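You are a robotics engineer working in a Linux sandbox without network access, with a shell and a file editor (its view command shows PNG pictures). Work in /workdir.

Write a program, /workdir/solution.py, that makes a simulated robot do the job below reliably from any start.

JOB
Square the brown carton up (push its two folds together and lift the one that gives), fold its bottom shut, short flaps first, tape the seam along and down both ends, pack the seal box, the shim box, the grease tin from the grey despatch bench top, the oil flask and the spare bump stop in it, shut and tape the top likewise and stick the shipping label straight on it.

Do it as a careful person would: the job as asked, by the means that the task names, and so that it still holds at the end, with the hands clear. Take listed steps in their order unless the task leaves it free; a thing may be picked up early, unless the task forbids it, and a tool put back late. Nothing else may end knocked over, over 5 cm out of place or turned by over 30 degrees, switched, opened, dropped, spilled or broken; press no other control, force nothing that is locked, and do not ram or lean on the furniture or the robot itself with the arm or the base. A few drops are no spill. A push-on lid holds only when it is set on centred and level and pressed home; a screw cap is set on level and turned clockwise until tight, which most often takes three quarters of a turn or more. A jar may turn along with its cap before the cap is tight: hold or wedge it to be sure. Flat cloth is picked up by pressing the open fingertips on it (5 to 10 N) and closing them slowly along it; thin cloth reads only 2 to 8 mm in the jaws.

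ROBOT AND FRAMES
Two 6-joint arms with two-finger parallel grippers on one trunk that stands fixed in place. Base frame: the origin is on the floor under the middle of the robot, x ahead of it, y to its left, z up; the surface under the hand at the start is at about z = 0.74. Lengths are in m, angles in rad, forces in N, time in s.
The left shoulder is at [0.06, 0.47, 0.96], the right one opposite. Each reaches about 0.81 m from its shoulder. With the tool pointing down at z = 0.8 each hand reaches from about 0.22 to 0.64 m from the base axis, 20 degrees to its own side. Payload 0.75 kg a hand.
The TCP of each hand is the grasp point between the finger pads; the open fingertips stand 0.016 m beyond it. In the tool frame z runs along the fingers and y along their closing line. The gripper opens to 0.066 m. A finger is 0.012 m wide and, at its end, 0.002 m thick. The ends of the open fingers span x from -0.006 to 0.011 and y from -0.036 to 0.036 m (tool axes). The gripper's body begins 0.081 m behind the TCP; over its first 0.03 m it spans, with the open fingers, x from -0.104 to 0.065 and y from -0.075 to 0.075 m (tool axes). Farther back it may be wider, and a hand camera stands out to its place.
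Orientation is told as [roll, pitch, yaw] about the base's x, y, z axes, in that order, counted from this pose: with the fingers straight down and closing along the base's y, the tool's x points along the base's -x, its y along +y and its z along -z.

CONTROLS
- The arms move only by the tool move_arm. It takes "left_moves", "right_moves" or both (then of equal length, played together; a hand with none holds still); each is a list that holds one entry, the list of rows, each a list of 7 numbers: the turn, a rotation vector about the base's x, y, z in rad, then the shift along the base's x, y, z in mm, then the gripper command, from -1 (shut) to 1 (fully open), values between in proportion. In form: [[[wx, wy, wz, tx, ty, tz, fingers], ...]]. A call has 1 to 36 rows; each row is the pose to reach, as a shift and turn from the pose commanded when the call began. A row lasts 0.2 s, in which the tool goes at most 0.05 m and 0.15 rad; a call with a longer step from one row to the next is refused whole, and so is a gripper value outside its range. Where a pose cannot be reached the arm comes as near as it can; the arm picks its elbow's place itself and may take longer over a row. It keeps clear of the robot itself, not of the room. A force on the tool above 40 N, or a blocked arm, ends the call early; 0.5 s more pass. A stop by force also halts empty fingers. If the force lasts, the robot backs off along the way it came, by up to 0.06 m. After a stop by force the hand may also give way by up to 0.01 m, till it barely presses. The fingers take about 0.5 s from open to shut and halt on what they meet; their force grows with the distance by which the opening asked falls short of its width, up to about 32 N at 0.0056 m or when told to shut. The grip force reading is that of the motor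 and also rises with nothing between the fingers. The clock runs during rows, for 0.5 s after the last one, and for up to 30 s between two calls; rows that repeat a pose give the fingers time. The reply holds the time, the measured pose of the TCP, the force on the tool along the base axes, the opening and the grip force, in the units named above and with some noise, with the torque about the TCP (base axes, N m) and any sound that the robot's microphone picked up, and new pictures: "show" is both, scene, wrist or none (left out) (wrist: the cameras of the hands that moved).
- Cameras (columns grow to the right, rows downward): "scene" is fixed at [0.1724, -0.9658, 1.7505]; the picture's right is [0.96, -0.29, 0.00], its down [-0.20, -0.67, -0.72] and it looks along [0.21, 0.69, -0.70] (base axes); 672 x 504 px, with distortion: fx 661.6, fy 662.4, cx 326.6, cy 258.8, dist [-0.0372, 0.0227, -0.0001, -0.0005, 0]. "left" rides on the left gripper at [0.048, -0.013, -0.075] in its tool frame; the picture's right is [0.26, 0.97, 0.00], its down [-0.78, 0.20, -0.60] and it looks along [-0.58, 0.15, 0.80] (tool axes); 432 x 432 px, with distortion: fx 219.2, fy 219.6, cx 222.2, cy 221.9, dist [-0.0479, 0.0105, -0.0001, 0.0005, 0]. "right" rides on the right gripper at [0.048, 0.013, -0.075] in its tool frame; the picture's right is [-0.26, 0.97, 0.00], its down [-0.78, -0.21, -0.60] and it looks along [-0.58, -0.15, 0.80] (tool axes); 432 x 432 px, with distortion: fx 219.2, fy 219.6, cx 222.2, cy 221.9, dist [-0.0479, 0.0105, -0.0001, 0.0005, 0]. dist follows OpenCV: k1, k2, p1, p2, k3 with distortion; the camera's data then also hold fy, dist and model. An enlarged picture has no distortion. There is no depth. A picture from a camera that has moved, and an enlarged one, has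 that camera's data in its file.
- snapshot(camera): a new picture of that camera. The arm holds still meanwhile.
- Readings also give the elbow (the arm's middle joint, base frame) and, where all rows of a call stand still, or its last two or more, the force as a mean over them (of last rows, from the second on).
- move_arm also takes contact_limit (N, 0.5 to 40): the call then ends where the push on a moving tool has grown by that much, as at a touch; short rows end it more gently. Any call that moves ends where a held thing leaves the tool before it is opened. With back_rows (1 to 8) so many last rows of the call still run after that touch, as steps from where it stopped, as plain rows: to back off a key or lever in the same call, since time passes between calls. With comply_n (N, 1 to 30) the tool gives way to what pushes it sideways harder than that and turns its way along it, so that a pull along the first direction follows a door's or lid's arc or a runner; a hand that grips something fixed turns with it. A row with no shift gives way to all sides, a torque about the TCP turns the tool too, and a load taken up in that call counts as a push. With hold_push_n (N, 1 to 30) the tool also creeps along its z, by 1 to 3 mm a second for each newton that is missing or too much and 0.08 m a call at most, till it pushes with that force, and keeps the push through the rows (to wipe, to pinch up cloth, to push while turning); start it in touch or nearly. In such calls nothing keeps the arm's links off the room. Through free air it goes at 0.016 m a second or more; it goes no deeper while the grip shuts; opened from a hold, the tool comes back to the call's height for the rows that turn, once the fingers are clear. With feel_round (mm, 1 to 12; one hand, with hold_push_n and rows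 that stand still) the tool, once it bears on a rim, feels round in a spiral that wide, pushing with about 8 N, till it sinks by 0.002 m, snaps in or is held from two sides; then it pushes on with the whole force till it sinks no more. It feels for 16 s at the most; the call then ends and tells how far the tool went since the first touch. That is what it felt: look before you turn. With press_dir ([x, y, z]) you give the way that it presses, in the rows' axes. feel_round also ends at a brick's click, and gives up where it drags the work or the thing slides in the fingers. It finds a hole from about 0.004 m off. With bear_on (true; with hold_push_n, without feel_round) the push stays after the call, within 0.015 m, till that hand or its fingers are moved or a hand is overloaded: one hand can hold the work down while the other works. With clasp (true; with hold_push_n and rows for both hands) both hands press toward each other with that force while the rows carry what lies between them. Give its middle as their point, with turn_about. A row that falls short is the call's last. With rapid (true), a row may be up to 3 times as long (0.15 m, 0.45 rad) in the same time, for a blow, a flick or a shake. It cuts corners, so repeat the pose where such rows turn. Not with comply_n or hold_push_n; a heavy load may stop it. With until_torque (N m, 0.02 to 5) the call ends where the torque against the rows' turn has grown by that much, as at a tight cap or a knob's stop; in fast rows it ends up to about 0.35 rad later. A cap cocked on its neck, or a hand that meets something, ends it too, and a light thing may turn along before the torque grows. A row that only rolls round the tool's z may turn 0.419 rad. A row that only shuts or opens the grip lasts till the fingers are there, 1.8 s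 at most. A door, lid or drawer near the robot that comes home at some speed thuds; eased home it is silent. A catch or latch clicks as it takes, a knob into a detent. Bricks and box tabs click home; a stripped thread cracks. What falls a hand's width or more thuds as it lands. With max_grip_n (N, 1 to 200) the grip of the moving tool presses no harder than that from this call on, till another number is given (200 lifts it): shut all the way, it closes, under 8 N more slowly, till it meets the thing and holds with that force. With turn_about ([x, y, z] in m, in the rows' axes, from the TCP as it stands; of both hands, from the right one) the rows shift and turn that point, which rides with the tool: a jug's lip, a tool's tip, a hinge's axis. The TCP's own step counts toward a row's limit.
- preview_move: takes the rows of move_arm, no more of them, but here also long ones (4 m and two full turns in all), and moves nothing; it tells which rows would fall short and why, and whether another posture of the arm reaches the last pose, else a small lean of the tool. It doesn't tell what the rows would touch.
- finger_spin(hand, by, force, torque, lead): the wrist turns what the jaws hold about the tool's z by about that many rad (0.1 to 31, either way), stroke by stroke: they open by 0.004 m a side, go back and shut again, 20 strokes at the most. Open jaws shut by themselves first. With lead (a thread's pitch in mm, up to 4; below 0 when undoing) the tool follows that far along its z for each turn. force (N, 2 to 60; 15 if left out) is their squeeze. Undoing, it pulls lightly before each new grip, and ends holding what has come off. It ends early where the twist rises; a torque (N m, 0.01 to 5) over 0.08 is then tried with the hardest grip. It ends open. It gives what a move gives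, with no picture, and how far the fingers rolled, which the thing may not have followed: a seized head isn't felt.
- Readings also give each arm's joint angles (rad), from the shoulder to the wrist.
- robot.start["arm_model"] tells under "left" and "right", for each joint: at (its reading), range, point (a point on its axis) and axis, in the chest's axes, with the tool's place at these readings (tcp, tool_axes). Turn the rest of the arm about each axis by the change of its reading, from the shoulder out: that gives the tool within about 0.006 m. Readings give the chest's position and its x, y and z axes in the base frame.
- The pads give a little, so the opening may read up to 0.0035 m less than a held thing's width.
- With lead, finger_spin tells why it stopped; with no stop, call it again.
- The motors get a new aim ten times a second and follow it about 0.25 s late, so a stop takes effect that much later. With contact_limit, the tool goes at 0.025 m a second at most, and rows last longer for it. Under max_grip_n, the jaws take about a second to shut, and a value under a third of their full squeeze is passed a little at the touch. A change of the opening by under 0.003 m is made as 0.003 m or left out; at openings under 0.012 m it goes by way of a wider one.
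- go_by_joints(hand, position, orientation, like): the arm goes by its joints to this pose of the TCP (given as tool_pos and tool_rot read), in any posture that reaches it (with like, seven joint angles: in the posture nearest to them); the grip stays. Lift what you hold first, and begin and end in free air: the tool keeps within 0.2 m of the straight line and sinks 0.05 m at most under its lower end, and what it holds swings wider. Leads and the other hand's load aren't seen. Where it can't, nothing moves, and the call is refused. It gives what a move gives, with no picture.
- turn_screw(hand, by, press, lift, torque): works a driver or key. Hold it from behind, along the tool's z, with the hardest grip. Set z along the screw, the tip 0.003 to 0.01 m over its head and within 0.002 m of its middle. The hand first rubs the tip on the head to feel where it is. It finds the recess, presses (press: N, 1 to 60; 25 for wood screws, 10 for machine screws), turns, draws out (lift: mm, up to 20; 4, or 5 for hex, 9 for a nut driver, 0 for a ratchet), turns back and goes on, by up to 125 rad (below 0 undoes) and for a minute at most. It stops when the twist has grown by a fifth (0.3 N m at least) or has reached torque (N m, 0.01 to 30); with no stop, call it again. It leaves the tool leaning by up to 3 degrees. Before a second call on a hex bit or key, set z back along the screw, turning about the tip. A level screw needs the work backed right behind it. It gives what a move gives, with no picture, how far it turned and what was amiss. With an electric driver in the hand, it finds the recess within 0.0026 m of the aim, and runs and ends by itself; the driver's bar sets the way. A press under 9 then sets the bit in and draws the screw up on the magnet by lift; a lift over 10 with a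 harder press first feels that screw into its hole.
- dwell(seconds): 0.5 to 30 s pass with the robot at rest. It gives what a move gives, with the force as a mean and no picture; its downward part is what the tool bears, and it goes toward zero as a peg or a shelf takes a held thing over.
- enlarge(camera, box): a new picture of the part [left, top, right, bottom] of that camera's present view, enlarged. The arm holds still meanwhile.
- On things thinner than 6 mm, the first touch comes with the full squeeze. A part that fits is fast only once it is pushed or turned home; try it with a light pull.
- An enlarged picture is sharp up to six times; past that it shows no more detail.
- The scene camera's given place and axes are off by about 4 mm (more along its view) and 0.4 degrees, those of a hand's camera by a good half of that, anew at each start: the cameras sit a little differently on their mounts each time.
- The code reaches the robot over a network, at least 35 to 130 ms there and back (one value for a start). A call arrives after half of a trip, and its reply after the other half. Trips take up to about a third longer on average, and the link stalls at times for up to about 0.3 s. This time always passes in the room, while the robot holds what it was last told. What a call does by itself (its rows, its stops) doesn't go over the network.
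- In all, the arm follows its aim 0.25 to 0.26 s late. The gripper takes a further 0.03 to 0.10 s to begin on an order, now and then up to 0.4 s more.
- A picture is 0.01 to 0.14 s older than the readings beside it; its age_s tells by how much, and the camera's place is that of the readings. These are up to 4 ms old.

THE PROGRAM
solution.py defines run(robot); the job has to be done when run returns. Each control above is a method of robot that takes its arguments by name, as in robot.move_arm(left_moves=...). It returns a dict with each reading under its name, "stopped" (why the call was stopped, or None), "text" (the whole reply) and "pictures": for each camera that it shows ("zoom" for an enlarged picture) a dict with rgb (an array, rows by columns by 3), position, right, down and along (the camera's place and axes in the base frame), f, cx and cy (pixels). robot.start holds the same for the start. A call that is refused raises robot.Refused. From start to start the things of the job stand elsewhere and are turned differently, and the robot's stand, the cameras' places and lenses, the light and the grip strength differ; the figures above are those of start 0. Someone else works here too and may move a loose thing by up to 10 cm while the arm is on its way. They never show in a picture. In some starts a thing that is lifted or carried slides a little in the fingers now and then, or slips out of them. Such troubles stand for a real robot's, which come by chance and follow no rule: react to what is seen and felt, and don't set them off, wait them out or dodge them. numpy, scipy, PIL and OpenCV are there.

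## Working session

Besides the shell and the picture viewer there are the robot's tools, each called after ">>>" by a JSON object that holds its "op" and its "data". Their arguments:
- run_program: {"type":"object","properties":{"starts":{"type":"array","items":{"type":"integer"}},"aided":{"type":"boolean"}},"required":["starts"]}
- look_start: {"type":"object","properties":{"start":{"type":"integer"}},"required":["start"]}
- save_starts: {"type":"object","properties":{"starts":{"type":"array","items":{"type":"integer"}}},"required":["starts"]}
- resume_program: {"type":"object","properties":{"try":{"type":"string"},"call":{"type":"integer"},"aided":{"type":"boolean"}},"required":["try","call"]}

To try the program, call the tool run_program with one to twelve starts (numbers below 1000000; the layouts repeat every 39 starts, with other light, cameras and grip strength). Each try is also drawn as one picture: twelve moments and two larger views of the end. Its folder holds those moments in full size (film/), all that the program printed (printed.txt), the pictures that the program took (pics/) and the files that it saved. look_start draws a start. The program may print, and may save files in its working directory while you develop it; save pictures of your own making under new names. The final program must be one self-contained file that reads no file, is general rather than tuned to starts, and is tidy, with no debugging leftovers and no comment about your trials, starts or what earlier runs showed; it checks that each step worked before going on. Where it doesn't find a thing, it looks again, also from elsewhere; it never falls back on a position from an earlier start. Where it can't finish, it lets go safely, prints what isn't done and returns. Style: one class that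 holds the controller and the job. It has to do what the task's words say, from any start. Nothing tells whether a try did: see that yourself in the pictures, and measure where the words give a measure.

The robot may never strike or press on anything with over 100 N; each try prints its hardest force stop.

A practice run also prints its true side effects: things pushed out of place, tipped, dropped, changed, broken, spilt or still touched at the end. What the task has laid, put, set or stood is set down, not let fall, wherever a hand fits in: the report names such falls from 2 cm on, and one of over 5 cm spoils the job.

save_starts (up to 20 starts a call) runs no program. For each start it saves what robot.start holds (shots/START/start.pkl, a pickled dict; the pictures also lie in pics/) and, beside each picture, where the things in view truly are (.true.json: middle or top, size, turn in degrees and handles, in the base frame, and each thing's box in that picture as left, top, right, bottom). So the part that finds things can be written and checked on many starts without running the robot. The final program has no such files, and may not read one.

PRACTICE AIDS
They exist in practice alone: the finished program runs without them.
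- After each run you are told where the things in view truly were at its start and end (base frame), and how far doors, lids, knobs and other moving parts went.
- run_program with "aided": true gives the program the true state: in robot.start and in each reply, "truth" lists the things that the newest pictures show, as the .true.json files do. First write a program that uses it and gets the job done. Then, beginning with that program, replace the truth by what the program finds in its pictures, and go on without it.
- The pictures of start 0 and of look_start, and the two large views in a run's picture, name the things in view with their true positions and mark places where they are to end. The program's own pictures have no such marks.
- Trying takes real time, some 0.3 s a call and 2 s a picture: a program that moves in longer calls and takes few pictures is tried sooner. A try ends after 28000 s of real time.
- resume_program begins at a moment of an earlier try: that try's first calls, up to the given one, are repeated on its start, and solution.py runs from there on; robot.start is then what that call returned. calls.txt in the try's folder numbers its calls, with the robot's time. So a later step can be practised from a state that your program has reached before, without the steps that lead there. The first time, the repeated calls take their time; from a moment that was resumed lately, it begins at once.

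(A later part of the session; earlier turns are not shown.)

```bash
cd /workdir && cat src/a_poses.py src/c_motion.py
```

```text
# ---------------------------------------------------------------- poses of the hands at work


def at_left_fold(fold, x, z, dip):
    """The left fingertips on the bench as a stop for the flat carton's left fold."""
    return fold @ tip_pose([x - 0.006 * np.sin(dip), 0, z + 0.006 * np.cos(dip)], slope(X, dip), X)


def at_right_fold(fold, corner, gap, lift=0.0):
    """The right fingertips against the right fold, which has risen with the walls."""
    spot = [LENGTH + WIDTH * np.cos(corner) + gap + 0.005, 0, WIDTH * np.sin(corner) + lift + 0.0015]
    return fold @ tip_pose(spot, slope(-X, 74 * DEG), -Z)


def hooked(fold, corner, push=0.0, lift=0.0):
    """The right hand with one finger on either side of the risen fold."""
    dip = 68 * DEG
    x = LENGTH + WIDTH * np.cos(corner) - 0.066 / np.sin(dip) - push
    spot = np.array([x, 0, 2 * CARD + WIDTH * np.sin(corner) + lift])
    return fold @ tip_pose(spot + 0.033 * np.array([np.sin(dip), 0, -np.cos(dip)]), slope(-X, dip), -Y)


def on_blank(hand, folds, x):
    """The way of an open hand that rides on the flat carton, x from its left fold."""

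    def way(across):
        riding = tip_pose([x, 0, 0.015], slope([SIDE[hand], across, 0], 68 * DEG), -Z)
        return [leaned(hand, fold @ riding) for fold in folds]

    return way(easiest(hand, way, (0.6, 0, -0.6, -1.5)))


def at_end_wall(hand, carton, spot, tilt, gap=0.0, roll=1):
    """Open fingertips on the hand's own end wall, in line with a spot inside the carton."""
    reach = LENGTH / 2 + CARD + gap + 0.006 * abs(np.sin(tilt))
    return carton @ tip_pose(spot - SIDE[hand] * reach * X, slope(SIDE[hand] * X, tilt), -roll * Z)


def standing_up(tube, place):
    """The way of the lying carton through the air on to its far flaps at a place."""
    way, start = [tube], tube @ pose(axes=rot(-X * np.pi / 2))
    for angle in np.linspace(0, np.pi / 2, 7):
        frame = blend(start, place, angle / (np.pi / 2)) @ pose(axes=rot(X * (np.pi / 2 - angle)))
        frame[2, 3] = TABLE + (WIDTH / 2 + CARD) * np.cos(angle) + ON_FLAPS * np.sin(angle)
        way.append(shifted(frame, 0.02 * Z))
    return way + [frame]


def turning_over(start, end):
    """The way of the carton from its open flaps onto its shut end, rolling in the air."""
    middle = at_height(end, 0.185)
    rolled = round(np.arctan2(start[2, 1], start[2, 2]) / (np.pi / 2)) * 90
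    way = [start, shifted(start, 0.02 * Z)]
    way += [middle @ pose(axes=rot(X * roll * DEG)) for roll in range(rolled, 181, 18)]
    end = end @ pose(axes=rot(X * np.pi))
    return way + [blend(way[-1], shifted(end, 0.015 * Z), share) for share in (0.33, 0.67, 1)] + [end]


def on_flap(side, angle, radius, lean, press=0.0):
    """A spot on the outer face of an upper flap (0 to 3), and a tool's z and x there."""
    out, short = heading((side - 1) * np.pi / 2), side % 2
    z, x = -np.sin(lean) * out - np.cos(lean) * Z, np.sin(lean) * Z - np.cos(lean) * out
    run, face = np.cos(angle) * Z - np.sin(angle) * out, np.cos(angle) * out + np.sin(angle) * Z
    crease = out * (LENGTH if short else WIDTH) / 2 + Z * CREASE[short]
    return crease + radius * run + face * (CARD + 0.006 * abs(x @ face) - press), z, x


def round_flap(hand, carton, angle=0.0, back=0.0):
    """The hand round its own end of the upright long flap that is nearer to the robot."""
    spot = on_flap(0, angle, 0.04, 0, CARD / 2)[0] - 0.09 * SIDE[hand] * X
    return carton @ tip_pose(spot, rot(-X * angle) @ slope(SIDE[hand] * X, 58 * DEG), -Z) @ pose(-back * Z)


def on_lid(hand, carton):
    """An open hand on top of the shut carton."""
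    x, towards = {"left": (-0.106, -5), "right": (0.098, 155)}[hand]
    return leaned(hand, carton @ tip_pose([x, 0, ON_END + 0.003], slope(heading(towards * DEG), 65 * DEG), -Z))


def inside_long_flap(hand, carton, degrees, rise=0.0):
    """The shut left hand against the inner face of the nearer long flap, the right hand against the farther one."""
    apart, radius = np.interp(degrees, [5, 25, 50], [0, 0.02, 0.03]), np.interp(degrees, [30, 65], [0.066, 0.082])
    spot = on_flap(1 - SIDE[hand], degrees * DEG, radius, 0, CARD + 0.005)[0] + [-apart * SIDE[hand], 0, rise]
    dip = np.interp(degrees, [25, 50], [68, 48]) * DEG
    return leaned(hand, carton @ tip_pose(spot, slope(SIDE[hand] * X, dip), -Z))


def on_short_flap(hand, carton, angles, press=0.0):
    """The shut hand's way on its short flap, tilted so that its rail slips in between the long flaps."""

    def way(roll, angles=(0, 90, 158), press=0.0):
        frames, tilt = [], rot(X * 25 * DEG)
        for degrees in angles:
            radius, lean = np.interp(degrees, [100, 150], [0.058, 0.066]), np.interp(degrees, [105, 150], [18, 0]) * DEG
            spot, z, x = on_flap(2 + SIDE[hand], degrees * DEG, radius, lean, press)
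            frames.append(carton @ tip_pose(spot + 0.035 * Y, tilt @ z, tilt @ rot(z * roll * DEG) @ x))
        return frames

    return way(easiest(hand, way, (0, 25, -25, 40, -40)), angles, press)


def bending(side, carton, degrees, rest):
    """The force that bends an upper flap so far from the angle at which it rests."""
    face = np.cos(degrees * DEG) * heading((side - 1) * np.pi / 2) + np.sin(degrees * DEG) * Z
    return -np.interp(degrees - rest, [0, 12, 40], [0, 2.4, 3.8]) * carton[:3, :3] @ face


def on_long_flap(hand, carton, degrees, press=0.0):
    """The shut right hand on its long flap; the open left hand on its own, and at last astride the seam."""
    angle = degrees * DEG
    if hand == "right":
        spot, z, _ = on_flap(0, angle, 0.056, 12 * DEG, press + 0.004 * np.cos(angle))
        return carton @ tip_pose(spot + 0.005 * X, rot(Y * 25 * DEG) @ z, -X)
    roll = rot(-X * np.interp(degrees, [0, 55, 90], [5, 25, 0]) * DEG)
    spot = on_flap(2, angle, 0.054, 0, press)[0] - 0.006 * np.cos(angle) * np.array([0, np.cos(angle), np.sin(angle)])
    return carton @ pose(spot - 0.026 * X - 0.033 * roll[:, 1], roll @ axes(slope(X, 53 * DEG), -Z)) @ pose(-FINGERTIP)


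def beside_seam(carton, press):
    """The left hand on the shut carton, clear of the tape gun's track."""
    return carton @ tip_pose([-0.03, 0.064, ON_END + 0.003 - press], slope(-Y, 55 * DEG), -Y)


def gun_frame(carton, x, z, dip):
    """The tape gun in the seam's plane with its roller at x, z of the carton, pointing along the seam and dipping."""
    return carton @ pose([x, 0, z], axes(-Y, slope(X, dip * DEG))) @ pose(-ROLLER)


def gun_grasp(lean, tilt=0):
    """The tool across the handle, in the tape gun's frame; it leans back and tilts sideways (degrees)."""
    return pose([-0.042, -0.0165, 0.025], rot(X * tilt * DEG) @ axes(slope(X, (90 - lean) * DEG), X))


def raising(place, grasp):
    """The tool's way as it raises the gun's handle until the gun hangs at its lean in the fingers, and on up."""
    frame, pivot = place @ grasp, (GUN_LEAN + 5) * DEG - np.arcsin(grasp[0, 2])
    way = [shifted(frame, place[:3, :3] @ [1 - np.cos(angle), 0, np.sin(angle)] * 0.19)
           for angle in np.linspace(0, pivot, 4)]
    return way + [leaned("right", shifted(way[-1], 0.05 * Z))]


def hand_axes(lean, tilt):
    """A tool that points down, leans back about its closing line and tilts sideways (degrees)."""
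    return rot(X * tilt * DEG) @ axes(slope(X, (90 - lean) * DEG), -X)


def into_slot(carton, name, held=None):
    """The way of the tool down to an item's place in the carton, for an item held at that frame of the tool.

    The hand is tilted and weaves, so that its fingers and the two ends of its rail pass the flaps' edges in turn.
    """
    (x, y, z), lean = SLOTS[name]
    turn, half = hand_axes(lean, 24 * np.sign(y)), np.array(THINGS[name][:3]) * [1, 1, 0.5]
    held = pose(FINGERTIP, hand_axes(lean, 0).T) @ pose(-half[2] * Z) if held is None else held
    middle = turn @ apply(held, half[2] * Z)
    end = np.array([x - middle[0], y - turn[1] @ FINGERTIP, z - CREASE[1] + half @ [0, 0.4, 0.91] - middle[2]])
    rail = ON_FLAPS + 0.083 * turn[2, 2]
    weave = [(-0.01, ON_FLAPS + 0.06), (-0.01, ON_FLAPS + 0.015), (0.011, rail + 0.058), (0.011, rail + 0.022),
             (-0.011, rail + 0.002), (-0.011, rail - 0.036), (0, end[2] + 0.008), (0, end[2])]
    return [carton @ pose([end[0], end[1] + aside * np.sign(y), max(height, end[2])], turn) for aside, height in weave]


def pinching(frame, point, dip, swing):
    """A hand with one finger under and one over a sheet that slopes by dip, swung aside in that plane (degrees)."""
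    return frame @ pose(point, axes(slope(X, dip * DEG), Y) @ rot(Y * swing * DEG)) @ pose(-FINGERTIP)


def peeling(label, swing):
    """The left hand's way to the label's edge that overhangs the feeder, and up from there."""
    stations = [(-0.085, 0.075), (-0.045, 0.075), (-0.055, 0.095), (-0.075, 0.155)]
    return [pinching(label, [x, 0, z], 20, swing) for x, z in stations]


def laying(carton, swing):
    """The left hand's way down to the carton with the drooping label, and away from it."""
    stations = [(-0.029, 0.095), (-0.029, 0.06), (-0.037, 0.04), (-0.044, 0.02), (-0.047, 0.008),
                (-0.073, 0.014), (-0.13, 0.06)]
    return [pinching(carton, [x, LABEL_Y, ON_END + z], 25, swing) for x, z in stations]


def dabbing(carton, x, y, z):
    """The shut right hand over a spot of the label."""
    return carton @ tip_pose([x, LABEL_Y + y, ON_END + z], slope([-0.3, 1, 0], 65 * DEG), X)


# ---------------------------------------------------------------- the room that the work needs


def sweep(poses, points):
    """Middles and radii of balls that cover these hand poses and carton points, and the arms' least margin."""
    middles, radii, least = [np.reshape(points, (-1, 3))], [np.zeros(np.size(points) // 3)], np.inf
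    for hand, frame in poses:
        joints, margin = joints_for(hand, frame)
        balls = arm_balls(hand, joints)
        middles, radii, least = middles + [balls[0]], radii + [balls[1]], min(least, margin)
    return np.concatenate(middles), np.concatenate(radii), least


def clasps(frame, spot, tilt):
    return [(hand, at_end_wall(hand, frame, spot, tilt * DEG, 0.025, -1)) for hand in SIDE]


def joined(*needs):
    middles, radii, margins = zip(*needs)
    return np.concatenate(middles), np.concatenate(radii), min(margins)


def overbending(fold):
    """The room for pushing the walls over, in which the carton drifts a little, and for clasping it afterwards."""
    fold = fold @ pose([-0.016, 0.007, 0])
    poses = [("left", at_left_fold(fold, 0.016, 0, 51 * DEG)), ("right", hooked(fold, 135 * DEG, -0.02))]
    points = [carton_points(lying(fold, corner), corner) for corner in np.array([90, 115, 138]) * DEG]
    return sweep(poses + clasps(lying(fold, np.pi / 2), STANDING_SPOT, 0), points)


def squaring(fold, slide):
    poses = [("left", at_left_fold(fold, -0.01, 0, dip * DEG)) for dip in (51, 62)]
    poses += [("right", at_right_fold(fold, 0, 0.012)), ("right", hooked(fold, 20 * DEG, -0.02))]
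    points = [carton_points(lying(fold, corner), corner) for corner in np.array([2, 80]) * DEG]
    return joined(sweep(poses, points), overbending(fold @ pose(slide * X)))


def taping(place):
    poses, held, low = [], gun_grasp(GUN_LEAN), at_height(place, ON_END)
    for carton in (low, at_height(place, ON_FLAPS)):
        poses += [(hand, round_flap(hand, carton)) for hand in SIDE]
        poses += [(hand, on_long_flap(hand, carton, degrees)) for hand in SIDE for degrees in (0, 55, 90)]
        poses += [("left", beside_seam(carton, 0)), ("right", gun_frame(carton, 0.14, 0, 90) @ held)]
        poses += [("right", gun_frame(carton, x, z, dip) @ held)
                  for x, z, dip in ((0.14, 0.1, 90), (-0.145, 0.06, 35), (-0.14, 0, 35), (-0.16, 0, 56))]
    gun = [apply(gun_frame(low, x, 0, dip), GUN_BALLS[:, :3] + [0.02, 0.04, 0]) for x, dip in ((0.14, 90), (-0.16, 56))]
    return sweep(poses, np.concatenate([carton_points(low, flaps=np.r_[OPEN, SHUT]), *gun]))


def packing(place):
    low, high = at_height(place, ON_END), at_height(place, ON_FLAPS)
    poses = [("left", frame) for name in SLOTS for frame in into_slot(low, name)[3::4]]
    poses += [(hand, frame) for hand in SIDE for carton in (low, high)
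              for frame in on_short_flap(hand, carton, (0, 150))]
    way = turning_over(low, low)
    poses += clasps(high, STANDING_SPOT, 8) + clasps(way[-1], TURNING_SPOT, -25) + clasps(way[7], TURNING_SPOT, 0)
    return sweep(poses, carton_points(low, flaps=np.r_[OPEN, SHUT]))


def labelling(label, swing, place):
    """The room for labelling; its margin also counts the gap between the carton and the hand that peels the label."""
    shut = np.r_[SHUT, SHUT]
    middles, radii, at_feeder = sweep([("left", frame) for frame in peeling(label, swing)], [])
    gap = (block_gap(carton_block(place, np.pi / 2, shut), middles) - radii).min()
    poses = [("left", frame) for frame in laying(place, swing)]
    poses += [("right", dabbing(place, x, 0, 0)) for x in (-0.044, 0.04)]
    middles, radii, least = sweep(poses, carton_points(place, flaps=shut))
    return middles, radii, min(least, at_feeder, 9 * gap)


class Packer:
    """Moves the two arms, looks through the cameras and does the job."""

    def __init__(self, robot):
        self.robot = robot
        self.state = dict(robot.start)
        self.errors = {camera: np.zeros(18) for camera in CAMERAS}
        self.way = {hand: np.zeros(6) for hand in SIDE}
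        self.grip = {hand: 1.0 for hand in SIDE}
        self.goal = {hand: self.tool(hand) for hand in SIDE}
        self.aim, self.command, self.places, self.held = {}, {}, {}, {}
        self.misses, self.fold_pushes = [], cycle((16, 19, 14, 22))
        self.upset = self.barred = self.jammed = False
        self.blocks = {"bench": (pose([0.7, 0, 0.37]), [0.48, 2, 0.37]),
                       "stand": (pose([-0.2, 0, 0.415]), [0.383, 0.61, 0.415]),
                       "board": board(pose([0.53, -0.15, TABLE]), 0.45),
                       "unseen": (pose([0.45, -0.2, TABLE]), [0.3, 0.7, 0.085])}
        for hand in SIDE:
            self.blocks[hand + " shoulder"] = pose(shoulder(hand) - 0.04 * Z), [0.055, 0.055, 0.09]
            self.blocks[hand + " foot"] = pose(shoulder(hand) - 0.13 * Z), [0.104, 0.062, 0.055]
        self.rest_free(SIDE)
        self.mount = {hand: inverse(self.reading(hand)) @ camera_pose(robot.start["pictures"][hand]) for hand in SIDE}
        self.grey = {camera: np.float32([140, 145, 155]) for camera in CAMERAS}

    # ------------------------------------------------------------ readings

    def call(self, name, **arguments):
        try:
            reply = getattr(self.robot, name)(**arguments)
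        except self.robot.Refused as refusal:
            self.rest_free(SIDE)
            raise Trouble(f"a call was refused ({refusal})") from refusal
        self.state.update(reply)
        return reply

    def reading(self, hand):
        turn = Rotation.from_euler("xyz", self.state[hand + "_tool_rot"]).as_matrix()
        return pose(self.state[hand + "_tool_pos"], turn @ TOOL_DOWN)

    def joints(self, hand):
        return joints_for(hand, self.reading(hand))[0]

    def tool(self, hand):
        """Where the tool truly is."""
        return true_pose(hand, self.errors[hand], self.joints(hand))

    def posture(self, hand, frame, near=np.zeros(6)):
        """Joint readings at which the tool is truly at frame, and their margin."""
        errors = self.errors[hand]
        joints, margin = joints_for(hand, inverse(arm_foot(hand, errors)) @ frame, near)
        return joints - errors[:6], margin

    def solve(self, hand, frame, near):
        joints, margin = self.posture(hand, frame, near)
        if margin < -0.1:
            raise Trouble(f"the {hand} arm cannot reach {frame[:3, 3].round(2)}")
        return joints

    # ------------------------------------------------------------ moving

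    def rest_free(self, hands):
        """These hands touch nothing, so their readings tell where their commands lie."""
        for hand in hands:
            self.aim[hand] = self.joints(hand)
            self.command[hand] = forward(hand, self.aim[hand] + lag(hand, self.aim[hand], self.way[hand]))

    def play(self, rows, grip, **options):
        """Sends the arms through rows of joint angles."""
        self.grip.update(grip or {})
        for first in range(0, len(next(iter(rows.values()))), 36):
            moves = {}
            for hand in rows:
                start, steps = self.command[hand], []
                for joints in rows[hand][first:first + 36]:
                    self.way[hand] = np.clip(self.way[hand] + (joints - self.aim[hand]) / 0.002, -1, 1)
                    step = difference(self.command[hand], forward(hand, joints + lag(hand, joints, self.way[hand])))
                    step /= max(1, np.linalg.norm(step[:3]) / 0.049, np.linalg.norm(step[3:]) / 0.148)
                    self.aim[hand], self.command[hand] = joints, nudged(self.command[hand], step)
                    step = difference(start, self.command[hand])
                    steps.append(np.r_[step[3:], 1000 * step[:3], self.grip[hand]].tolist())
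                moves[hand + "_moves"] = [steps]
            reply = self.call("move_arm", **moves, **options)
            if reply["stopped"]:
                for hand in SIDE:
                    self.aim[hand], self.command[hand] = self.joints(hand), self.reading(hand)
                    self.goal[hand] = self.tool(hand)
                raise Trouble(f"a move was stopped ({reply['stopped']})")
            self.rest_free([hand for hand in rows if f"{hand} hand out of reach" in reply["text"]])

    def move(self, speed=0.15, spin=0.6, grip=None, rest=1, free=(), options=None, **paths):
        """Takes each named hand along straight lines through its pose or poses, both in step.

        The hands in free touch nothing at the end.
        """
        paths = {hand: list(np.reshape(path, (-1, 4, 4))) for hand, path in paths.items()}
        legs = max([1] + [len(path) for path in paths.values()])
        for hand in grip or {}:
            paths.setdefault(hand, [self.goal[hand]] * legs)
        times, routes, rows = np.full(legs, 1e-3), {}, {}
        for hand, path in paths.items():
            routes[hand] = [true_pose(hand, self.errors[hand], self.aim[hand])] + path
            steps = np.array([difference(a, b) for a, b in zip(routes[hand], path)])
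            times = np.max([times, np.linalg.norm(steps[:, :3], axis=1) / speed,
                            np.linalg.norm(steps[:, 3:], axis=1) / spin], axis=0)
        clock = np.linspace(0, times.sum(), int(times.sum() / 0.2) + 2)[1:]
        marks = np.r_[np.interp(clock, np.r_[0, np.cumsum(times)], np.arange(legs + 1)), [legs] * rest]
        for hand, route in routes.items():
            joints, rows[hand] = self.aim[hand], []
            for mark in marks:
                leg = min(int(mark), legs - 1)
                joints = self.solve(hand, blend(route[leg], route[leg + 1], mark - leg), joints)
                rows[hand].append(joints)
        self.goal.update({hand: path[-1] for hand, path in paths.items()})
        self.play(rows, grip, **(options or {}))
        self.rest_free(free)

    def swing(self, grip=None, **targets):
        """Takes each named hand through free air by its joints to its pose."""
        ends, count = {}, 1
        self.goal.update(targets)
        for hand, frame in targets.items():
            start, end = self.aim[hand], self.solve(hand, frame, np.zeros(6))
            way = [forward(hand, joints) for joints in np.linspace(start, end, 11)]
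            steps = np.array([difference(a, b) for a, b in zip(way, way[1:])])
            count = max(count, 10 * np.linalg.norm(steps[:, :3], axis=1).max() / 0.045,
                        10 * np.linalg.norm(steps[:, 3:], axis=1).max() / 0.14, np.abs(end - start).max() / 0.2)
            ends[hand] = start, end
        rows = {hand: [*np.linspace(start, end, int(count) + 2)[1:], end] for hand, (start, end) in ends.items()}
        self.play(rows, grip)
        self.rest_free(targets)

    def balls(self, hand, joints):
        """Middles and radii of balls that cover an arm and what it holds."""
        load = []
        if hand in self.held:
            name, frame = self.held[hand]
            load = [[*apply(frame, ball[:3]), ball[3]] for ball in thing_balls(name)]
        middles, radii = arm_balls(hand, joints + self.errors[hand][:6], 0.033 * (self.grip[hand] + 1), load)
        return apply(arm_foot(hand, self.errors[hand]), middles), radii

    def clearance(self, hand, joints, other):
        """The gap between an arm and anything known on the bench or the other arm, at these joint angles of both."""
        middles, radii = self.balls(hand, joints)
        others, sizes = self.balls(OTHER[hand], other)
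        gaps = np.linalg.norm(middles[:, None] - others, axis=2).T - sizes[:, None] - 0.02
        return (np.vstack([gaps] + [block_gap(block, middles) for block in self.blocks.values()]) - radii).min()

    def travel(self, grip=None, margin=0.025, **targets):
        """Takes each named hand straight up, over whatever lies between, and straight down to its pose."""
        starts, ends = {}, {}
        last = {**self.aim, **{hand: self.solve(hand, target, np.zeros(6)) for hand, target in targets.items()}}
        ways = {hand: np.linspace(self.aim[hand], last[hand], 15) for hand in SIDE}
        for hand, target in targets.items():
            best = None
            for up, down in sorted(np.ndindex(6, 6), key=sum):
                start = leaned(hand, shifted(self.goal[hand], 0.05 * up * Z)) if up else self.goal[hand]
                end = leaned(hand, shifted(target, 0.05 * down * Z)) if down else target
                if min(room(hand, [start]) if up else 0, room(hand, [end, target])) < -0.05:
                    continue
                way = np.linspace(self.solve(hand, start, self.aim[hand]), self.solve(hand, end, np.zeros(6)), 15)
                gaps = np.array([self.clearance(hand, *both) for both in zip(way, ways[OTHER[hand]])])
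                short = (np.minimum(margin, np.minimum(gaps[0] + RAMP, gaps[-1] + RAMP[::-1])) - gaps).max()
                lack = max(short, 0) + np.maximum(0.01 - gaps[[0, -1]], 0).sum() / 2
                if best is None or lack < best[0] - 0.001:
                    best = lack, short, start, end, way
                if lack == 0:
                    break
            if best is None or best[1] > margin:
                raise Trouble(f"the {hand} hand has no free way to {target[:3, 3].round(2)}")
            starts[hand], ends[hand], ways[hand] = best[2:]
        if any(starts[hand] is not self.goal[hand] for hand in targets):
            self.move(free=targets, speed=0.2, rest=0, **starts)
        self.swing(grip, **ends)
        if any(ends[hand] is not targets[hand] for hand in targets):
            self.move(free=targets, **targets)

    def offset(self, hand):
        """Where the tool is, counted from its goal."""
        return (self.tool(hand) - self.goal[hand])[:3, 3]

    def settle(self, *hands):
        """Brings hands that touch nothing exactly to their goals."""
        for _ in range(2):
            off = [hand for hand in hands if np.linalg.norm(self.offset(hand)) > 0.002]
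            if off:
                self.move(free=off, **{hand: self.goal[hand] for hand in off})

    def back_off(self, hand, distance):
        return leaned(hand, self.goal[hand] @ pose(-distance * Z))

    def raised(self, hand, height):
        return leaned(hand, shifted(self.goal[hand], height * Z))

    def back_and_up(self, hand, distance, height):
        return [self.back_off(hand, distance), leaned(hand, shifted(self.back_off(hand, distance), height * Z))]

    def span(self):
        """The distance between the two hands' fingertips."""
        return np.linalg.norm(apply(self.tool("left"), FINGERTIP) - apply(self.tool("right"), FINGERTIP))

    def opening(self, hand):
        return self.state[hand + "_opening"]
```

```bash
cd /workdir && cat src/d_look.py
```

```text
    # ------------------------------------------------------------ looking

    def picture(self, camera, box=None):
        """A view through a camera, with the parts that the arms hide marked as not known."""
        if camera in SIDE:
            self.call("dwell", seconds=0.5)
        if box is None:
            reply = self.call("snapshot", camera=camera)
        else:
            reply = self.call("enlarge", camera=camera, box=[int(edge) for edge in box])
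        picture = next(iter(reply["pictures"].values()))
        lens, rgb = straighten(picture)
        view = dict(lens=lens, camera=camera, mount=camera_pose(picture))
        if camera in SIDE:
            view.update(joints=self.joints(camera), mount=inverse(self.reading(camera)) @ view["mount"])
        eye, hidden = self.eye(view), np.zeros(rgb.shape[:2], np.uint8)
        grey = bench_colour(view, eye, rgb)
        self.grey[camera] = self.grey[camera] if grey is None else grey
        view.update(colour_maps(rgb, self.grey[camera]))
        for hand in SIDE:
            if hand == camera:
                for side in (-1, 1):
                    finger = (FINGER_HULL + self.opening(hand) / 2 * Y) * [1, side, 1]
                    fill_hull(hidden, project(view, inverse(self.tool(hand)) @ eye, finger))
                continue
            for middle, radius in zip(*arm_balls(hand, self.joints(hand), self.opening(hand))):
                depth = (middle - eye[:3, 3]) @ eye[:3, 2]
                if depth > 0.02:
                    size = (radius + 0.015) / depth * view["lens"][0, 0]
                    pixel = np.clip(project(view, eye, middle), -9000, 9000).astype(int)
                    cv2.circle(hidden, pixel.tolist(), int(size), 1, -1)
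        hidden &= (view["value"] < 0.7) & (view["tape"] < 0.5)
        view["known"] = 1 - cv2.dilate(hidden, np.ones((5, 5))).astype(np.float32)
        return view

    def eye(self, view, errors=None):
        """Where the view's camera truly was."""
        camera = view["camera"]
        errors = (errors or self.errors)[camera]
        mount = nudged(view["mount"], errors[12:])
        return true_pose(camera, errors, view["joints"]) @ mount if camera in SIDE else mount

    def above(self, views, names, height, low, high, step):
        return from_above(views, [self.eye(view) for view in views], names, height, low, high, step)

    def facing(self, hand, place, target, roll=0.0):
        """Tool pose with the hand's camera at place, seeing target where the fingers leave its picture free."""
        mount = self.mount[hand]
        sight = axes(mount[:3, :3] @ [0, -0.4, 1], X)
        home = unit((shoulder(hand) - place) * [1, 1, 0])
        turn = axes(np.asarray(target) - place, rot(Z * roll) @ home - 0.3 * Z) @ sight.T
        return pose(place - turn @ mount[:3, 3], turn)

    def viewpoints(self, hand, target, places, rolls=(0, 0.6, -0.6, 1.2, -1.2), other=None):
        """Those poses for a look at target from these places that the arm can take in free air."""
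        other = self.aim[OTHER[hand]] if other is None else joints_for(OTHER[hand], other)[0]
        for place in places:
            for roll in rolls:
                frame = self.facing(hand, np.array(place, float), target, roll)
                joints, margin = joints_for(hand, frame)
                if margin > 0.12 and self.clearance(hand, joints, other) > 0.035:
                    yield frame

    def look(self, hand, target, places):
        """A view of target from the first of these places that the hand can get to, as a list."""
        for frame in self.viewpoints(hand, target, places):
            self.travel(grip={hand: 1}, **{hand: frame})
            return [self.picture(hand)]
        return []

    def withdraw(self, *hands):
        """Takes hands up and to their own sides."""
        self.travel(**{hand: pose([0.26, 0.36 * SIDE[hand] - 0.12, 1.06], TOOL_DOWN) for hand in hands})

    def overview(self):
        """Views that together show the whole bench."""
        views = []
        for hand, targets in (("right", [(0.42, -0.6), (0.48, -0.22)]),
                              ("left", [(0.36, -0.04), (0.55, 0.2), (0.32, 0.28)])):
            for x, y in targets:
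                places = [(x - back, y + SIDE[hand] * 0.04, z) for back in (0.06, 0.1, 0.15) for z in (1.14, 1.2)]
                views += self.look(hand, [x, y, TABLE], places)
            self.withdraw(hand)
        return views + [self.picture("scene")]

    def views_of(self, target, hands, turn=0.0):
        """Views of target by those of these hands that are empty, each from its own side, and by the scene camera."""
        frames = {}
        for hand in [hand for hand in hands if hand not in self.held]:
            way = bearing(shoulder(hand) - target) + SIDE[hand] * turn
            places = [target + out * heading(way + aside) + up * Z
                      for out, up in ((0.25, 0.29), (0.29, 0.26), (0.19, 0.35)) for aside in (0, 0.4, -0.4)]
            for frame in islice(self.viewpoints(hand, target, places, other=frames.get(OTHER[hand])), 1):
                frames[hand] = frame
        if frames:
            self.travel(grip=dict.fromkeys(frames, 1), **frames)
        return [self.picture(camera) for camera in [*frames, "scene"]]

    def calibrate(self, views):
        """Finds the flat carton and, from views of it in many postures, how the arms and cameras truly stand."""
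        views = list(views)
        maps, grid = self.above(views, ["card"], TABLE + 0.007, (0.05, -0.75), (0.8, 0.25), 0.005)
        score, fold = match(maps, grid, BLANK, np.arange(-170, -9, 4) * DEG)
        if score < 0.4:
            raise Trouble("the flat carton was not found")
        middle, fold = fold[:3, 3], fold @ pose([-(LENGTH + WIDTH) / 2, 0, -0.007])
        chance = np.random.default_rng(0)
        for hand in ("right", "left"):
            places = middle + chance.uniform([-0.28, -0.3, 0.22], [0.06, 0.36, 0.42], (150, 3))
            frames = list(self.viewpoints(hand, middle, places, (-1.3, -0.6, 0, 0.6, 1.3)))
            postures = np.array([joints_for(hand, frame)[0] for frame in frames]) * [2, 2, 2, 1, 1, 0.7]
            nearest, chosen = np.linalg.norm(postures - postures.mean(axis=0), axis=1), []
            for _ in range(7):
                chosen.append(nearest.argmax())
                nearest = np.minimum(nearest, np.linalg.norm(postures - postures[chosen[-1]], axis=1))
            for k in sorted(chosen, key=lambda k: postures[k, 5]):
                self.travel(**{hand: frames[k]})
                views.append(self.picture(hand))
            self.withdraw(hand)

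        seen = {hand: np.zeros(18) for hand in SIDE}
        for hand in SIDE:
            seen[hand][12:15] = camera_shift([view for view in views if view["camera"] == hand])

        def errors(x):
            return dict(left=seen["left"] + x[4:22], right=seen["right"] + x[22:40], scene=np.r_[np.zeros(12), x[40:]])

        def scene(x):
            corner = 2 * DEG + x[3]
            return carton_panels(lying(slid(fold, x), corner), corner), [self.eye(view, errors(x)) for view in views]

        arm = [0.012] * 3 + [0.05] * 3 + [0.007] * 3 + [0.01] * 3 + [0.0005] * 3 + [0.005] * 3
        spread = [0.05, 0.05, 0.2, 0.004] + arm + arm + [0.005] * 3 + [0.007] * 3
        x, share = fit_outline(views, scene, spread, (0.06, 0.04, 0.02, 0.01, 0.005, 0.003, 0.002))
        if share < 0.5:
            raise Trouble("the cameras' views of the flat carton do not agree")
        self.errors = errors(x)
        self.goal = {hand: self.tool(hand) for hand in SIDE}
        self.note_carton(lying(slid(fold, x), 2 * DEG), 2 * DEG, np.zeros(8))

    def note_carton(self, frame, corner, flaps):
        self.carton, self.corner, self.flaps = grounded(frame, corner, flaps), corner, np.array(flaps)
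        self.blocks["carton"], self.postures = carton_block(self.carton, corner, flaps), [self.carton]

    def locate(self, hands=SIDE, corner=0.1, flaps=0.05):
        """Looks where the carton is and how it is folded. Corner and flaps tell how unsure these angles are.

        If it is not as expected, it is looked at from other sides, and other places and ways of being folded are tried.
        """

        def fit(frame, upper, spread):
            def state(x):
                angles = self.corner + x[3], np.r_[np.minimum(upper + x[4:], 92 * DEG), self.flaps[4:]]
                return grounded(slid(frame, x), *angles), *angles

            spread = np.r_[spread[:4], spread[4:] if frame[2, 2] > 0.5 else [0.01] * 4]
            eyes = [self.eye(view) for view in views]
            x, score = fit_shape(views, eyes, lambda x: carton_panels(*state(x)), ("card", "tape"), spread)
            return score, state(x)

        narrow = np.r_[0.03, 0.03, 0.15, corner, np.broadcast_to(flaps, 4)]
        guesses = [(frame, self.flaps[:4], narrow) for frame in self.postures]
        for turn, least in ((0, 0.8), (0.6, 0.77), (-0.5, 0.72)):
            views = self.views_of(self.carton[:3, 3], hands, turn)
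            score, found = max((fit(*guess) for guess in guesses), key=lambda result: result[0])
            if score > least:
                self.note_carton(*found)
                return
            wide = np.r_[0.05, 0.05, 0.3, 0.05 + corner, [0.2, 0.1] * 2]
            guesses = guesses[:len(self.postures)] + [(found[0], found[2][:4], wide)]
            guesses += [(slid(frame, [0, 0, angle]), self.flaps[:4], wide)
                        for frame in self.postures for angle in (-0.7, 0, 0.7)]
            if found[0][2, 2] > 0.5:
                guesses += [(found[0], SHUT * shut, wide) for shut in ([0, 0, 0, 0], [0, 1, 0, 1], [1, 1, 1, 1])]
        raise Trouble("the carton was not found in a shape that it can have")

    def find_near(self, name, views, place, within=0.13, degrees=180, least=0.52):
        """Finds a thing near a place and heading, first roughly and then closely, and notes where it is."""
        length, width, height, pattern = THINGS[name]
        degrees = min(degrees, 60) if name == "label" else degrees
        rough, fine = (within, 0.003, np.arange(-degrees, degrees + 1, 10)), (0, 0.0012, np.arange(-10, 11))
        for extra, step, turns in (rough, fine):
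            low, high = place[:2, 3] - (length + 0.02 + extra), place[:2, 3] + (length + 0.02 + extra)
            maps, grid = self.above(views, {part[0] for part in pattern}, TABLE + height, low, high, step)
            angles = [0] if length == width else bearing(place[:, 0]) + turns * DEG
            score, place = match(maps, grid, pattern, angles, length + 0.005)
        if score < least:
            return None
        self.places[name] = shifted(place, -height * Z)
        self.blocks[name] = thing_block(name, self.places[name])
        return self.places[name]

    def spot(self, name, views=None):
        """Looks for a thing where it was last, from above and from aside, else all over the bench."""
        for again in (False, True):
            if again or name not in self.places:
                middle = pose([0.45, -0.55 if name == "tape gun" else 0.05, TABLE])
                views = self.overview() if again or not views else views
                if self.find_near(name, views, middle, 0.45, least=0.25) is None:
                    continue
            target = apply(self.places[name], THINGS[name][2] * Z)
            hand = min(SIDE, key=lambda hand: np.linalg.norm(target - shoulder(hand)) - 0.03 * SIDE[hand])
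            way = bearing(shoulder(hand) - target)
            for aside, nearest, height in ((0, 0.04, 0.25), (1.2, 0.13, 0.3), (-1.2, 0.13, 0.3)):
                places = [target + (nearest + out) * heading(way + aside) + height * Z
                          for out in (0, 0.04, 0.08, 0.13, 0.18, -0.09)]
                if self.find_near(name, self.look(hand, target, places), self.places[name]) is not None:
                    return self.places[name]
        raise Trouble(f"the {name} was not found")
```

```bash
cd /workdir && cat src/e_bench.py
```

```text
    # ------------------------------------------------------------ the bench and the places for the work

    def survey(self):
        """Finds the carton, the bench's edges, the leaflet's board and everything else."""
        views = self.overview()
        self.calibrate(views)
        maps, grid = self.above(views, ["card", "grey", "light"], TABLE, (0.12, -0.6), (0.85, 0.6), 0.004)
        top, step = np.maximum(maps["card"], maps["grey"]), [1, 1, 1, -1, -1, -1]
        self.near_edge = grid[np.convolve(top[:70, 25:200].mean(axis=1), step, "valid").argmax() + 3, 0, 0]
        self.left_edge = grid[0, np.convolve(top[50:120, 190:].mean(axis=0), step, "valid").argmin() + 193, 1]
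        far = np.s_[90:, :225]
        _, foot = match({name: maps[name][far] for name in maps}, grid[far], BOARD, np.arange(-15, 16, 2) * DEG)
        self.blocks["board"] = board(foot, 0.215)
        for name in THINGS:
            if self.find_near(name, views, pose([0.45, -0.6 if name == "tape gun" else 0.1, TABLE]), 0.38) is None:
                self.spot(name, views)
        del self.blocks["unseen"]

    def misfit(self, needs, names):
        """How much room the work lacks: at the arms' limits, and between these blocks and the arms or the carton."""
        middles, radii, margin = needs
        lacks = [0.02 - margin / 7]
        for name in names:
            gaps = block_gap(self.blocks[name], middles) - radii
            lacks += [0.02 - gaps[radii > 0].min(), 0.7 * (0.022 - gaps[radii == 0].min())]
        return np.linalg.norm(np.maximum(lacks, 0))

    def best_place(self, places, work):
        """The first of the places where the work has room and is within reach, else the one that lacks least."""
        best = np.inf, None
        for place in places:
            misfit = self.misfit(work(place), FIXTURES)
            if misfit < best[0] - 0.001:
                best = misfit, place
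            if misfit < 0.001:
                break
        return best[1]

    def suits(self, work, place, planned, slack):
        """Whether a place near the planned one is about as good for the work."""
        names = set(self.blocks) - {"bench", "carton"}
        near = np.abs(difference(place, planned) * [1, 1, 0, 0, 0, 0.2]).max() < 0.025 + 2 * slack
        return near and self.misfit(work(place), names) < self.misfit(work(planned), names) + slack

    def places_near(self, x, y, degrees, height, turns):
        """Frames on the bench about a wanted one, nearest first."""
        steps = product((0, 0.02, 0.04, -0.02, -0.04), np.arange(-0.18, 0.07, 0.02), turns)
        steps = sorted(steps, key=lambda step: np.linalg.norm(np.array(step) * [1.3, 1, 0.003]))
        return [standing(x + dx, y + dy, (degrees + turn) * DEG, height)
                for dx, dy, turn in steps if x + dx > self.near_edge + 0.085]

    def plan(self):
        """Chooses the places for squaring, taping and packing, and notes what part of the bench they take."""
        edge = self.near_edge
        folds = self.places_near(max(0.36, edge + 0.11), 0.04, -90, 0, (0, 8, -8, 16, -16))
        self.fold_place, self.slide = self.best_place(product(folds, (0, 0.04, 0.08)), lambda choice: squaring(*choice))
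        places = self.places_near(max(0.35, edge + 0.12), -0.1, -38, ON_END, (0, 8, -8, 16, -16, 24))
        self.work_place = self.best_place(places, taping)
        places = self.places_near(max(0.35, edge + 0.13), -0.05, -75, ON_END, (0, 6, -8, -16))
        self.pack_place = self.best_place(places, packing)
        points = [carton_points(lying(fold, 0.03), 0.03) for fold in self.drag_way(self.fold_place)]
        points += [carton_points(frame) for frame in standing_up(lying(self.fold_place, np.pi / 2), self.pack_place)]
        points += [carton_points(blend(self.pack_place, self.work_place, share)) for share in (0.3, 0.6)]
        middles, radii, _ = joined(squaring(self.fold_place, 0), taping(self.work_place), packing(self.pack_place),
                                   sweep([("left", on_blank("left", [self.fold_place], 0.045)[0])], points))
        low = middles[:, 2] - radii < TABLE + 0.05
        self.taken = middles[low, :2], np.maximum(radii[low], 0.005)

    def spare_room(self, name, place):
        """How far an item at this place is from the part of the bench that the work takes."""
        middles, radii = self.taken
        frame, half = thing_block(name, place)
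        return (block_gap((frame, half), np.c_[middles, np.full(len(radii), frame[2, 3])]) - radii).min()

    # ------------------------------------------------------------ items

    def gap(self, hand, frames, blocks):
        """The least gap between these blocks and an arm at any of these poses."""
        middles, radii, _ = sweep([(hand, frame) for frame in frames], [])
        return min((block_gap(block, middles) - radii).min() for block in blocks)

    def merit(self, hand, frame, blocks):
        """How well a hand can get to a pose among blocks: its least gap or joint margin, in m, up to 12 mm."""
        joints, margin = self.posture(hand, frame)
        if margin < 0.05:
            return -1
        way_in = [frame @ pose(-back * Z) for back in (0, 0.02, 0.04, 0.065)] + [hovering(hand, frame)]
        over = min(self.posture(hand, way, joints)[1] for way in (way_in[2], leaned(hand, shifted(frame, 0.06 * Z))))
        return min(self.gap(hand, way_in, blocks), (margin - 0.05) / 24, over / 5, 0.012) if over > 0 else -1

    def around(self, name, **instead):
        """The blocks round a thing; the hands' fingertips may come down to the bench and to flat card."""
        blocks = {**self.blocks, **instead}
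        flat = ["bench", "carton"] if min(blocks["carton"][1]) < 0.01 else ["bench"]
        return [(shifted(frame, -0.01 * Z) if other in flat else frame, half)
                for other, (frame, half) in blocks.items() if other != name]

    def grasps(self, name, hand, place, leans, blocks, least=-0.002):
        """Usable tool poses round an item at this place, the most fitting first. Round items sit deep in the jaws."""
        length, width, height, _ = THINGS[name]
        depth = 0.009 if length == width else 0.003
        middle = np.array([-0.008 * (name == "oil flask"), 0, height / 2 + depth / 3])
        home = bearing(place[:3, 3] - shoulder(hand)) - bearing(place[:, 0])
        turns = home + np.arange(0, 360, 20) * DEG if length == width else np.array([0, np.pi])
        found = []
        for lean, tilt, turn in product(leans, (0, 12, -12) if length != width else [0], turns):
            grasp = pose(middle, rot(Z * turn) @ hand_axes(lean, tilt)) @ pose(depth * Z - FINGERTIP)
            merit = self.merit(hand, place @ grasp, blocks)
            merit -= 0.008 * sum(np.linalg.norm(difference(place @ grasp, miss) * [8, 8, 8, 1, 1, 1]) < 0.3
                                 for miss in self.misses)
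            if merit > least:
                found.append((merit - 2e-4 * (abs(lean - leans[0]) + abs(tilt)) - 1e-3 * abs(wrap(turn - home)), grasp))
        return [grasp for _, grasp in sorted(found, key=lambda entry: -entry[0])]

    def packing_grasps(self, name, place, least=-0.002):
        """Grasps by which an item can be set level into the carton when that stands ready for packing."""
        blocks = self.around(name, carton=carton_block(self.pack_place, np.pi / 2, np.r_[OPEN, SHUT]))
        return self.grasps(name, "left", place, SLOTS[name][1] + np.array([0, 10, -10, 20, -20]), blocks, least)

    def unmoved(self, name, hand, slack):
        """Whether the hand's camera shows a thing about where it was; if not, it is looked for."""
        place = self.places[name]
        if self.find_near(name, [self.picture(hand)], place, 0.02, 10, 0.38) is None:
            self.spot(name)
            return False
        return np.abs(difference(place, self.places[name]) * [1, 1, 0, 0, 0, 0.07]).max() < slack

    def pick(self, name, hand, choose, force):
        """Grips a thing by the grasp that choose gives for its place, with looks on the way down; gives that grasp."""
        for slack in (0.009, 0.009, 0.012, 0.016, 0.022):
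            grasp = choose(self.places[name])
            self.travel(grip={hand: 1}, **{hand: hovering(hand, self.places[name] @ grasp)})
            if self.unmoved(name, hand, slack):
                self.move(free=[hand], **{hand: self.places[name] @ grasp @ pose(-0.04 * Z)})
                self.settle(hand)
                if self.unmoved(name, hand, slack):
                    break
        else:
            raise Trouble(f"the {name} is not where it was seen")
        self.move(speed=0.05, **{hand: [self.places[name] @ grasp @ pose(-back * Z) for back in (0.035, 0)]})
        if self.offset(hand)[2] > 0.008:
            self.misses.append(self.goal[hand])
            raise Trouble(f"the fingers did not get down round the {name}")
        self.move(grip={hand: -1}, rest=7, options={"max_grip_n": force})
        self.held[hand] = name, inverse(self.tool(hand)) @ self.places[name]
        del self.blocks[name]
        return grasp

    def holds(self, hand):
        """Whether the jaws stand at the width of what they should hold."""
        name = self.held[hand][0]
        return -0.011 < self.opening(hand) - {"tape gun": 0.026, "label": 0}.get(name, 2 * THINGS[name][1]) < 0.005

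    def take_item(self, name, hand, choose):
        """Picks an item up, after a look at how it sits between the fingers."""
        self.pick(name, hand, choose, 10)
        meant = self.held[hand][1]
        place = self.find_near(name, [self.picture(hand)], self.places[name], 0.02, 20, 0.42)
        self.blocks.pop(name, None)
        if place is not None:
            self.held[hand] = name, inverse(self.tool(hand)) @ place
        if not self.holds(hand) or np.linalg.norm((self.held[hand][1] - meant)[:3, 3]) > 0.015:
            self.release(hand)
            raise Trouble(f"the {name} was not gripped properly")
        self.move(speed=0.1, free=[hand], **{hand: self.raised(hand, 0.07)})

    def release(self, hand, gap=0.008):
        """Opens the jaws a little, and notes where the thing now stands."""
        name, frame = self.held.pop(hand)
        place = self.tool(hand) @ frame
        self.places[name] = standing(*place[:2, 3], bearing(place[:, 0]), 0)
        self.blocks[name] = thing_block(name, self.places[name])
        self.move(grip={hand: min(1.0, (self.opening(hand) + gap + 0.002) / 0.033 - 1)}, rest=3)

    def set_down(self, hand, place):
        """Sets what the hand holds down on the bench."""
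        name, frame = self.held[hand]
        target = shifted(place @ inverse(frame), 0.001 * Z)
        self.travel(**{hand: leaned(hand, shifted(target, 0.07 * Z))})
        self.move(free=[hand], **{hand: shifted(target, 0.02 * Z)})
        self.move(speed=0.02, **{hand: target})
        if not self.holds(hand):
            raise Trouble(f"the {name} slipped out")
        self.release(hand, 0.016)
        self.move(free=[hand], speed=0.1, **{hand: self.back_and_up(hand, 0.04, 0.05)})

    def ready(self, name, place, least=-0.002):
        return self.spare_room(name, place) > 0.015 and len(self.packing_grasps(name, place, least)) > 0

    def parking(self, name, hand, grasp, final=True):
        """A free place for an item in this grasp: out of the work's way if final, else just nearer to the left arm."""
        size, blocks = THINGS[name][0], self.around(name)
        low, high = (max(self.near_edge, 0.2) + size + 0.01, -0.2), (0.66, self.left_edge - size - 0.005)
        spots = level_grid(low, high, 0.02, TABLE).reshape(-1, 3)
        others = [block for other, block in self.blocks.items() if other not in (name, "bench")]
        free = np.min([block_gap(block, spots + 0.01 * Z) for block in others], axis=0) - size
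        away = (np.linalg.norm(spots[:, None, :2] - self.taken[0], axis=2) - self.taken[1]).min(axis=1) - size
        far = np.linalg.norm((spots - shoulder("left"))[:, :2], axis=1)
        now = np.linalg.norm((self.places[name][:3, 3] - shoulder("left"))[:2])
        usable = (free > 0.012) & (away > 0.005 if final else far < now - 0.06)
        worth = np.minimum(free, 0.035) + final * np.minimum(away, 0.04) - (0.1 if final else 1) * np.abs(far - 0.35)
        for k in sorted(np.nonzero(usable)[0], key=lambda k: -worth[k])[:60]:
            home = bearing(spots[k] - shoulder(hand)) - bearing(-grasp[:, 0])
            for turn in (0, 0.7, -0.7, 1.5, -1.5, 2.3, -2.3):
                place = standing(*spots[k, :2], home + turn, 0)
                if self.merit(hand, place @ grasp, blocks) > 0.006 and (not final or self.ready(name, place, 0.005)):
                    return place
        return None

    def park(self, name):
        """Moves an item out of the work's way, or at least towards the left arm."""
        self.spot(name)
        if self.ready(name, self.places[name]):
            return
        leans = {"left": [SLOTS[name][1], 10, 25, 40, 50, 0, -10, -20], "right": [45, 30, 15, 0, -10]}
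        for final, hand in product((True, False), SIDE):
            for grasp in self.grasps(name, hand, self.places[name], leans[hand], self.around(name))[:4]:
                place = self.parking(name, hand, grasp, final)
                if place is not None:
                    self.withdraw(OTHER[hand])
                    self.take_item(name, hand, lambda seen: self.checked(name, hand, seen, grasp))
                    return self.set_down(hand, place)
        self.draw_out(name)

    def draw_out(self, name):
        """Draws an item that is hemmed in or too far off a little way over the bench, by a fingertip on its top."""
        place, balls = self.places[name], np.array(thing_balls(name))
        others = [block for other, block in self.blocks.items() if other not in (name, "bench")]

        def worth(step):
            middles = apply(place, balls[:, :3]) + np.array([0.2, 0.5, 1])[:, None, None] * step
            gaps = np.min([block_gap(block, middles) - balls[:, 3] for block in others], axis=(0, 2))
            inside = min(middles[-1, :, 0].min() - self.near_edge, self.left_edge - middles[-1, :, 1].max()) - 0.035
            far = np.linalg.norm(middles[-1].mean(axis=0) - shoulder("left"))
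            return np.minimum(gaps, 0.03).sum() + 10 * min(inside, 0) - 0.2 * far

        step = max((0.05 * heading(angle) for angle in np.arange(0, 360, 15) * DEG), key=worth)
        top = apply(place, (THINGS[name][2] + 0.001) * Z)
        touches = [(hand, tip_pose(top, slope(heading(bearing(top - shoulder(hand)) + aside), dip * DEG), -Z))
                   for hand, dip, aside in product(SIDE, (80, 65, 50), (0, 0.6, -0.6, 1.2, -1.2))]
        merits = [min(0.004, *(self.merit(hand, frame, self.around(name)) for frame in (touch, shifted(touch, step))))
                  for hand, touch in touches]
        if max(merits) < -0.008:
            raise Trouble(f"there is no way to move the {name} aside")
        hand, touch = touches[np.argmax(merits)]
        self.withdraw(OTHER[hand])
        self.press_along(grip=-1, **{hand: [touch, shifted(touch, step)]})
        self.places[name] = shifted(place, step)
        self.spot(name)

    def checked(self, name, hand, place, grasp):
        if self.merit(hand, place @ grasp, self.around(name)) < -0.006:
            raise Trouble(f"the {name} cannot be gripped as planned")
        return grasp

    def clear_bench(self):
        """Moves aside the items that are in the work's way or that could not be packed from where they are."""
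        for _ in range(4):
            names = [name for name in SLOTS if not self.ready(name, self.places[name])]
            for name in sorted(names, key=lambda name: -self.places[name][1, 3]):
                with suppress(Trouble):
                    self.attempt(self.park, name, tries=1)
        for name in SLOTS:
            if self.spare_room(name, self.places[name]) < 0:
                raise Trouble(f"the {name} is still in the way")
```

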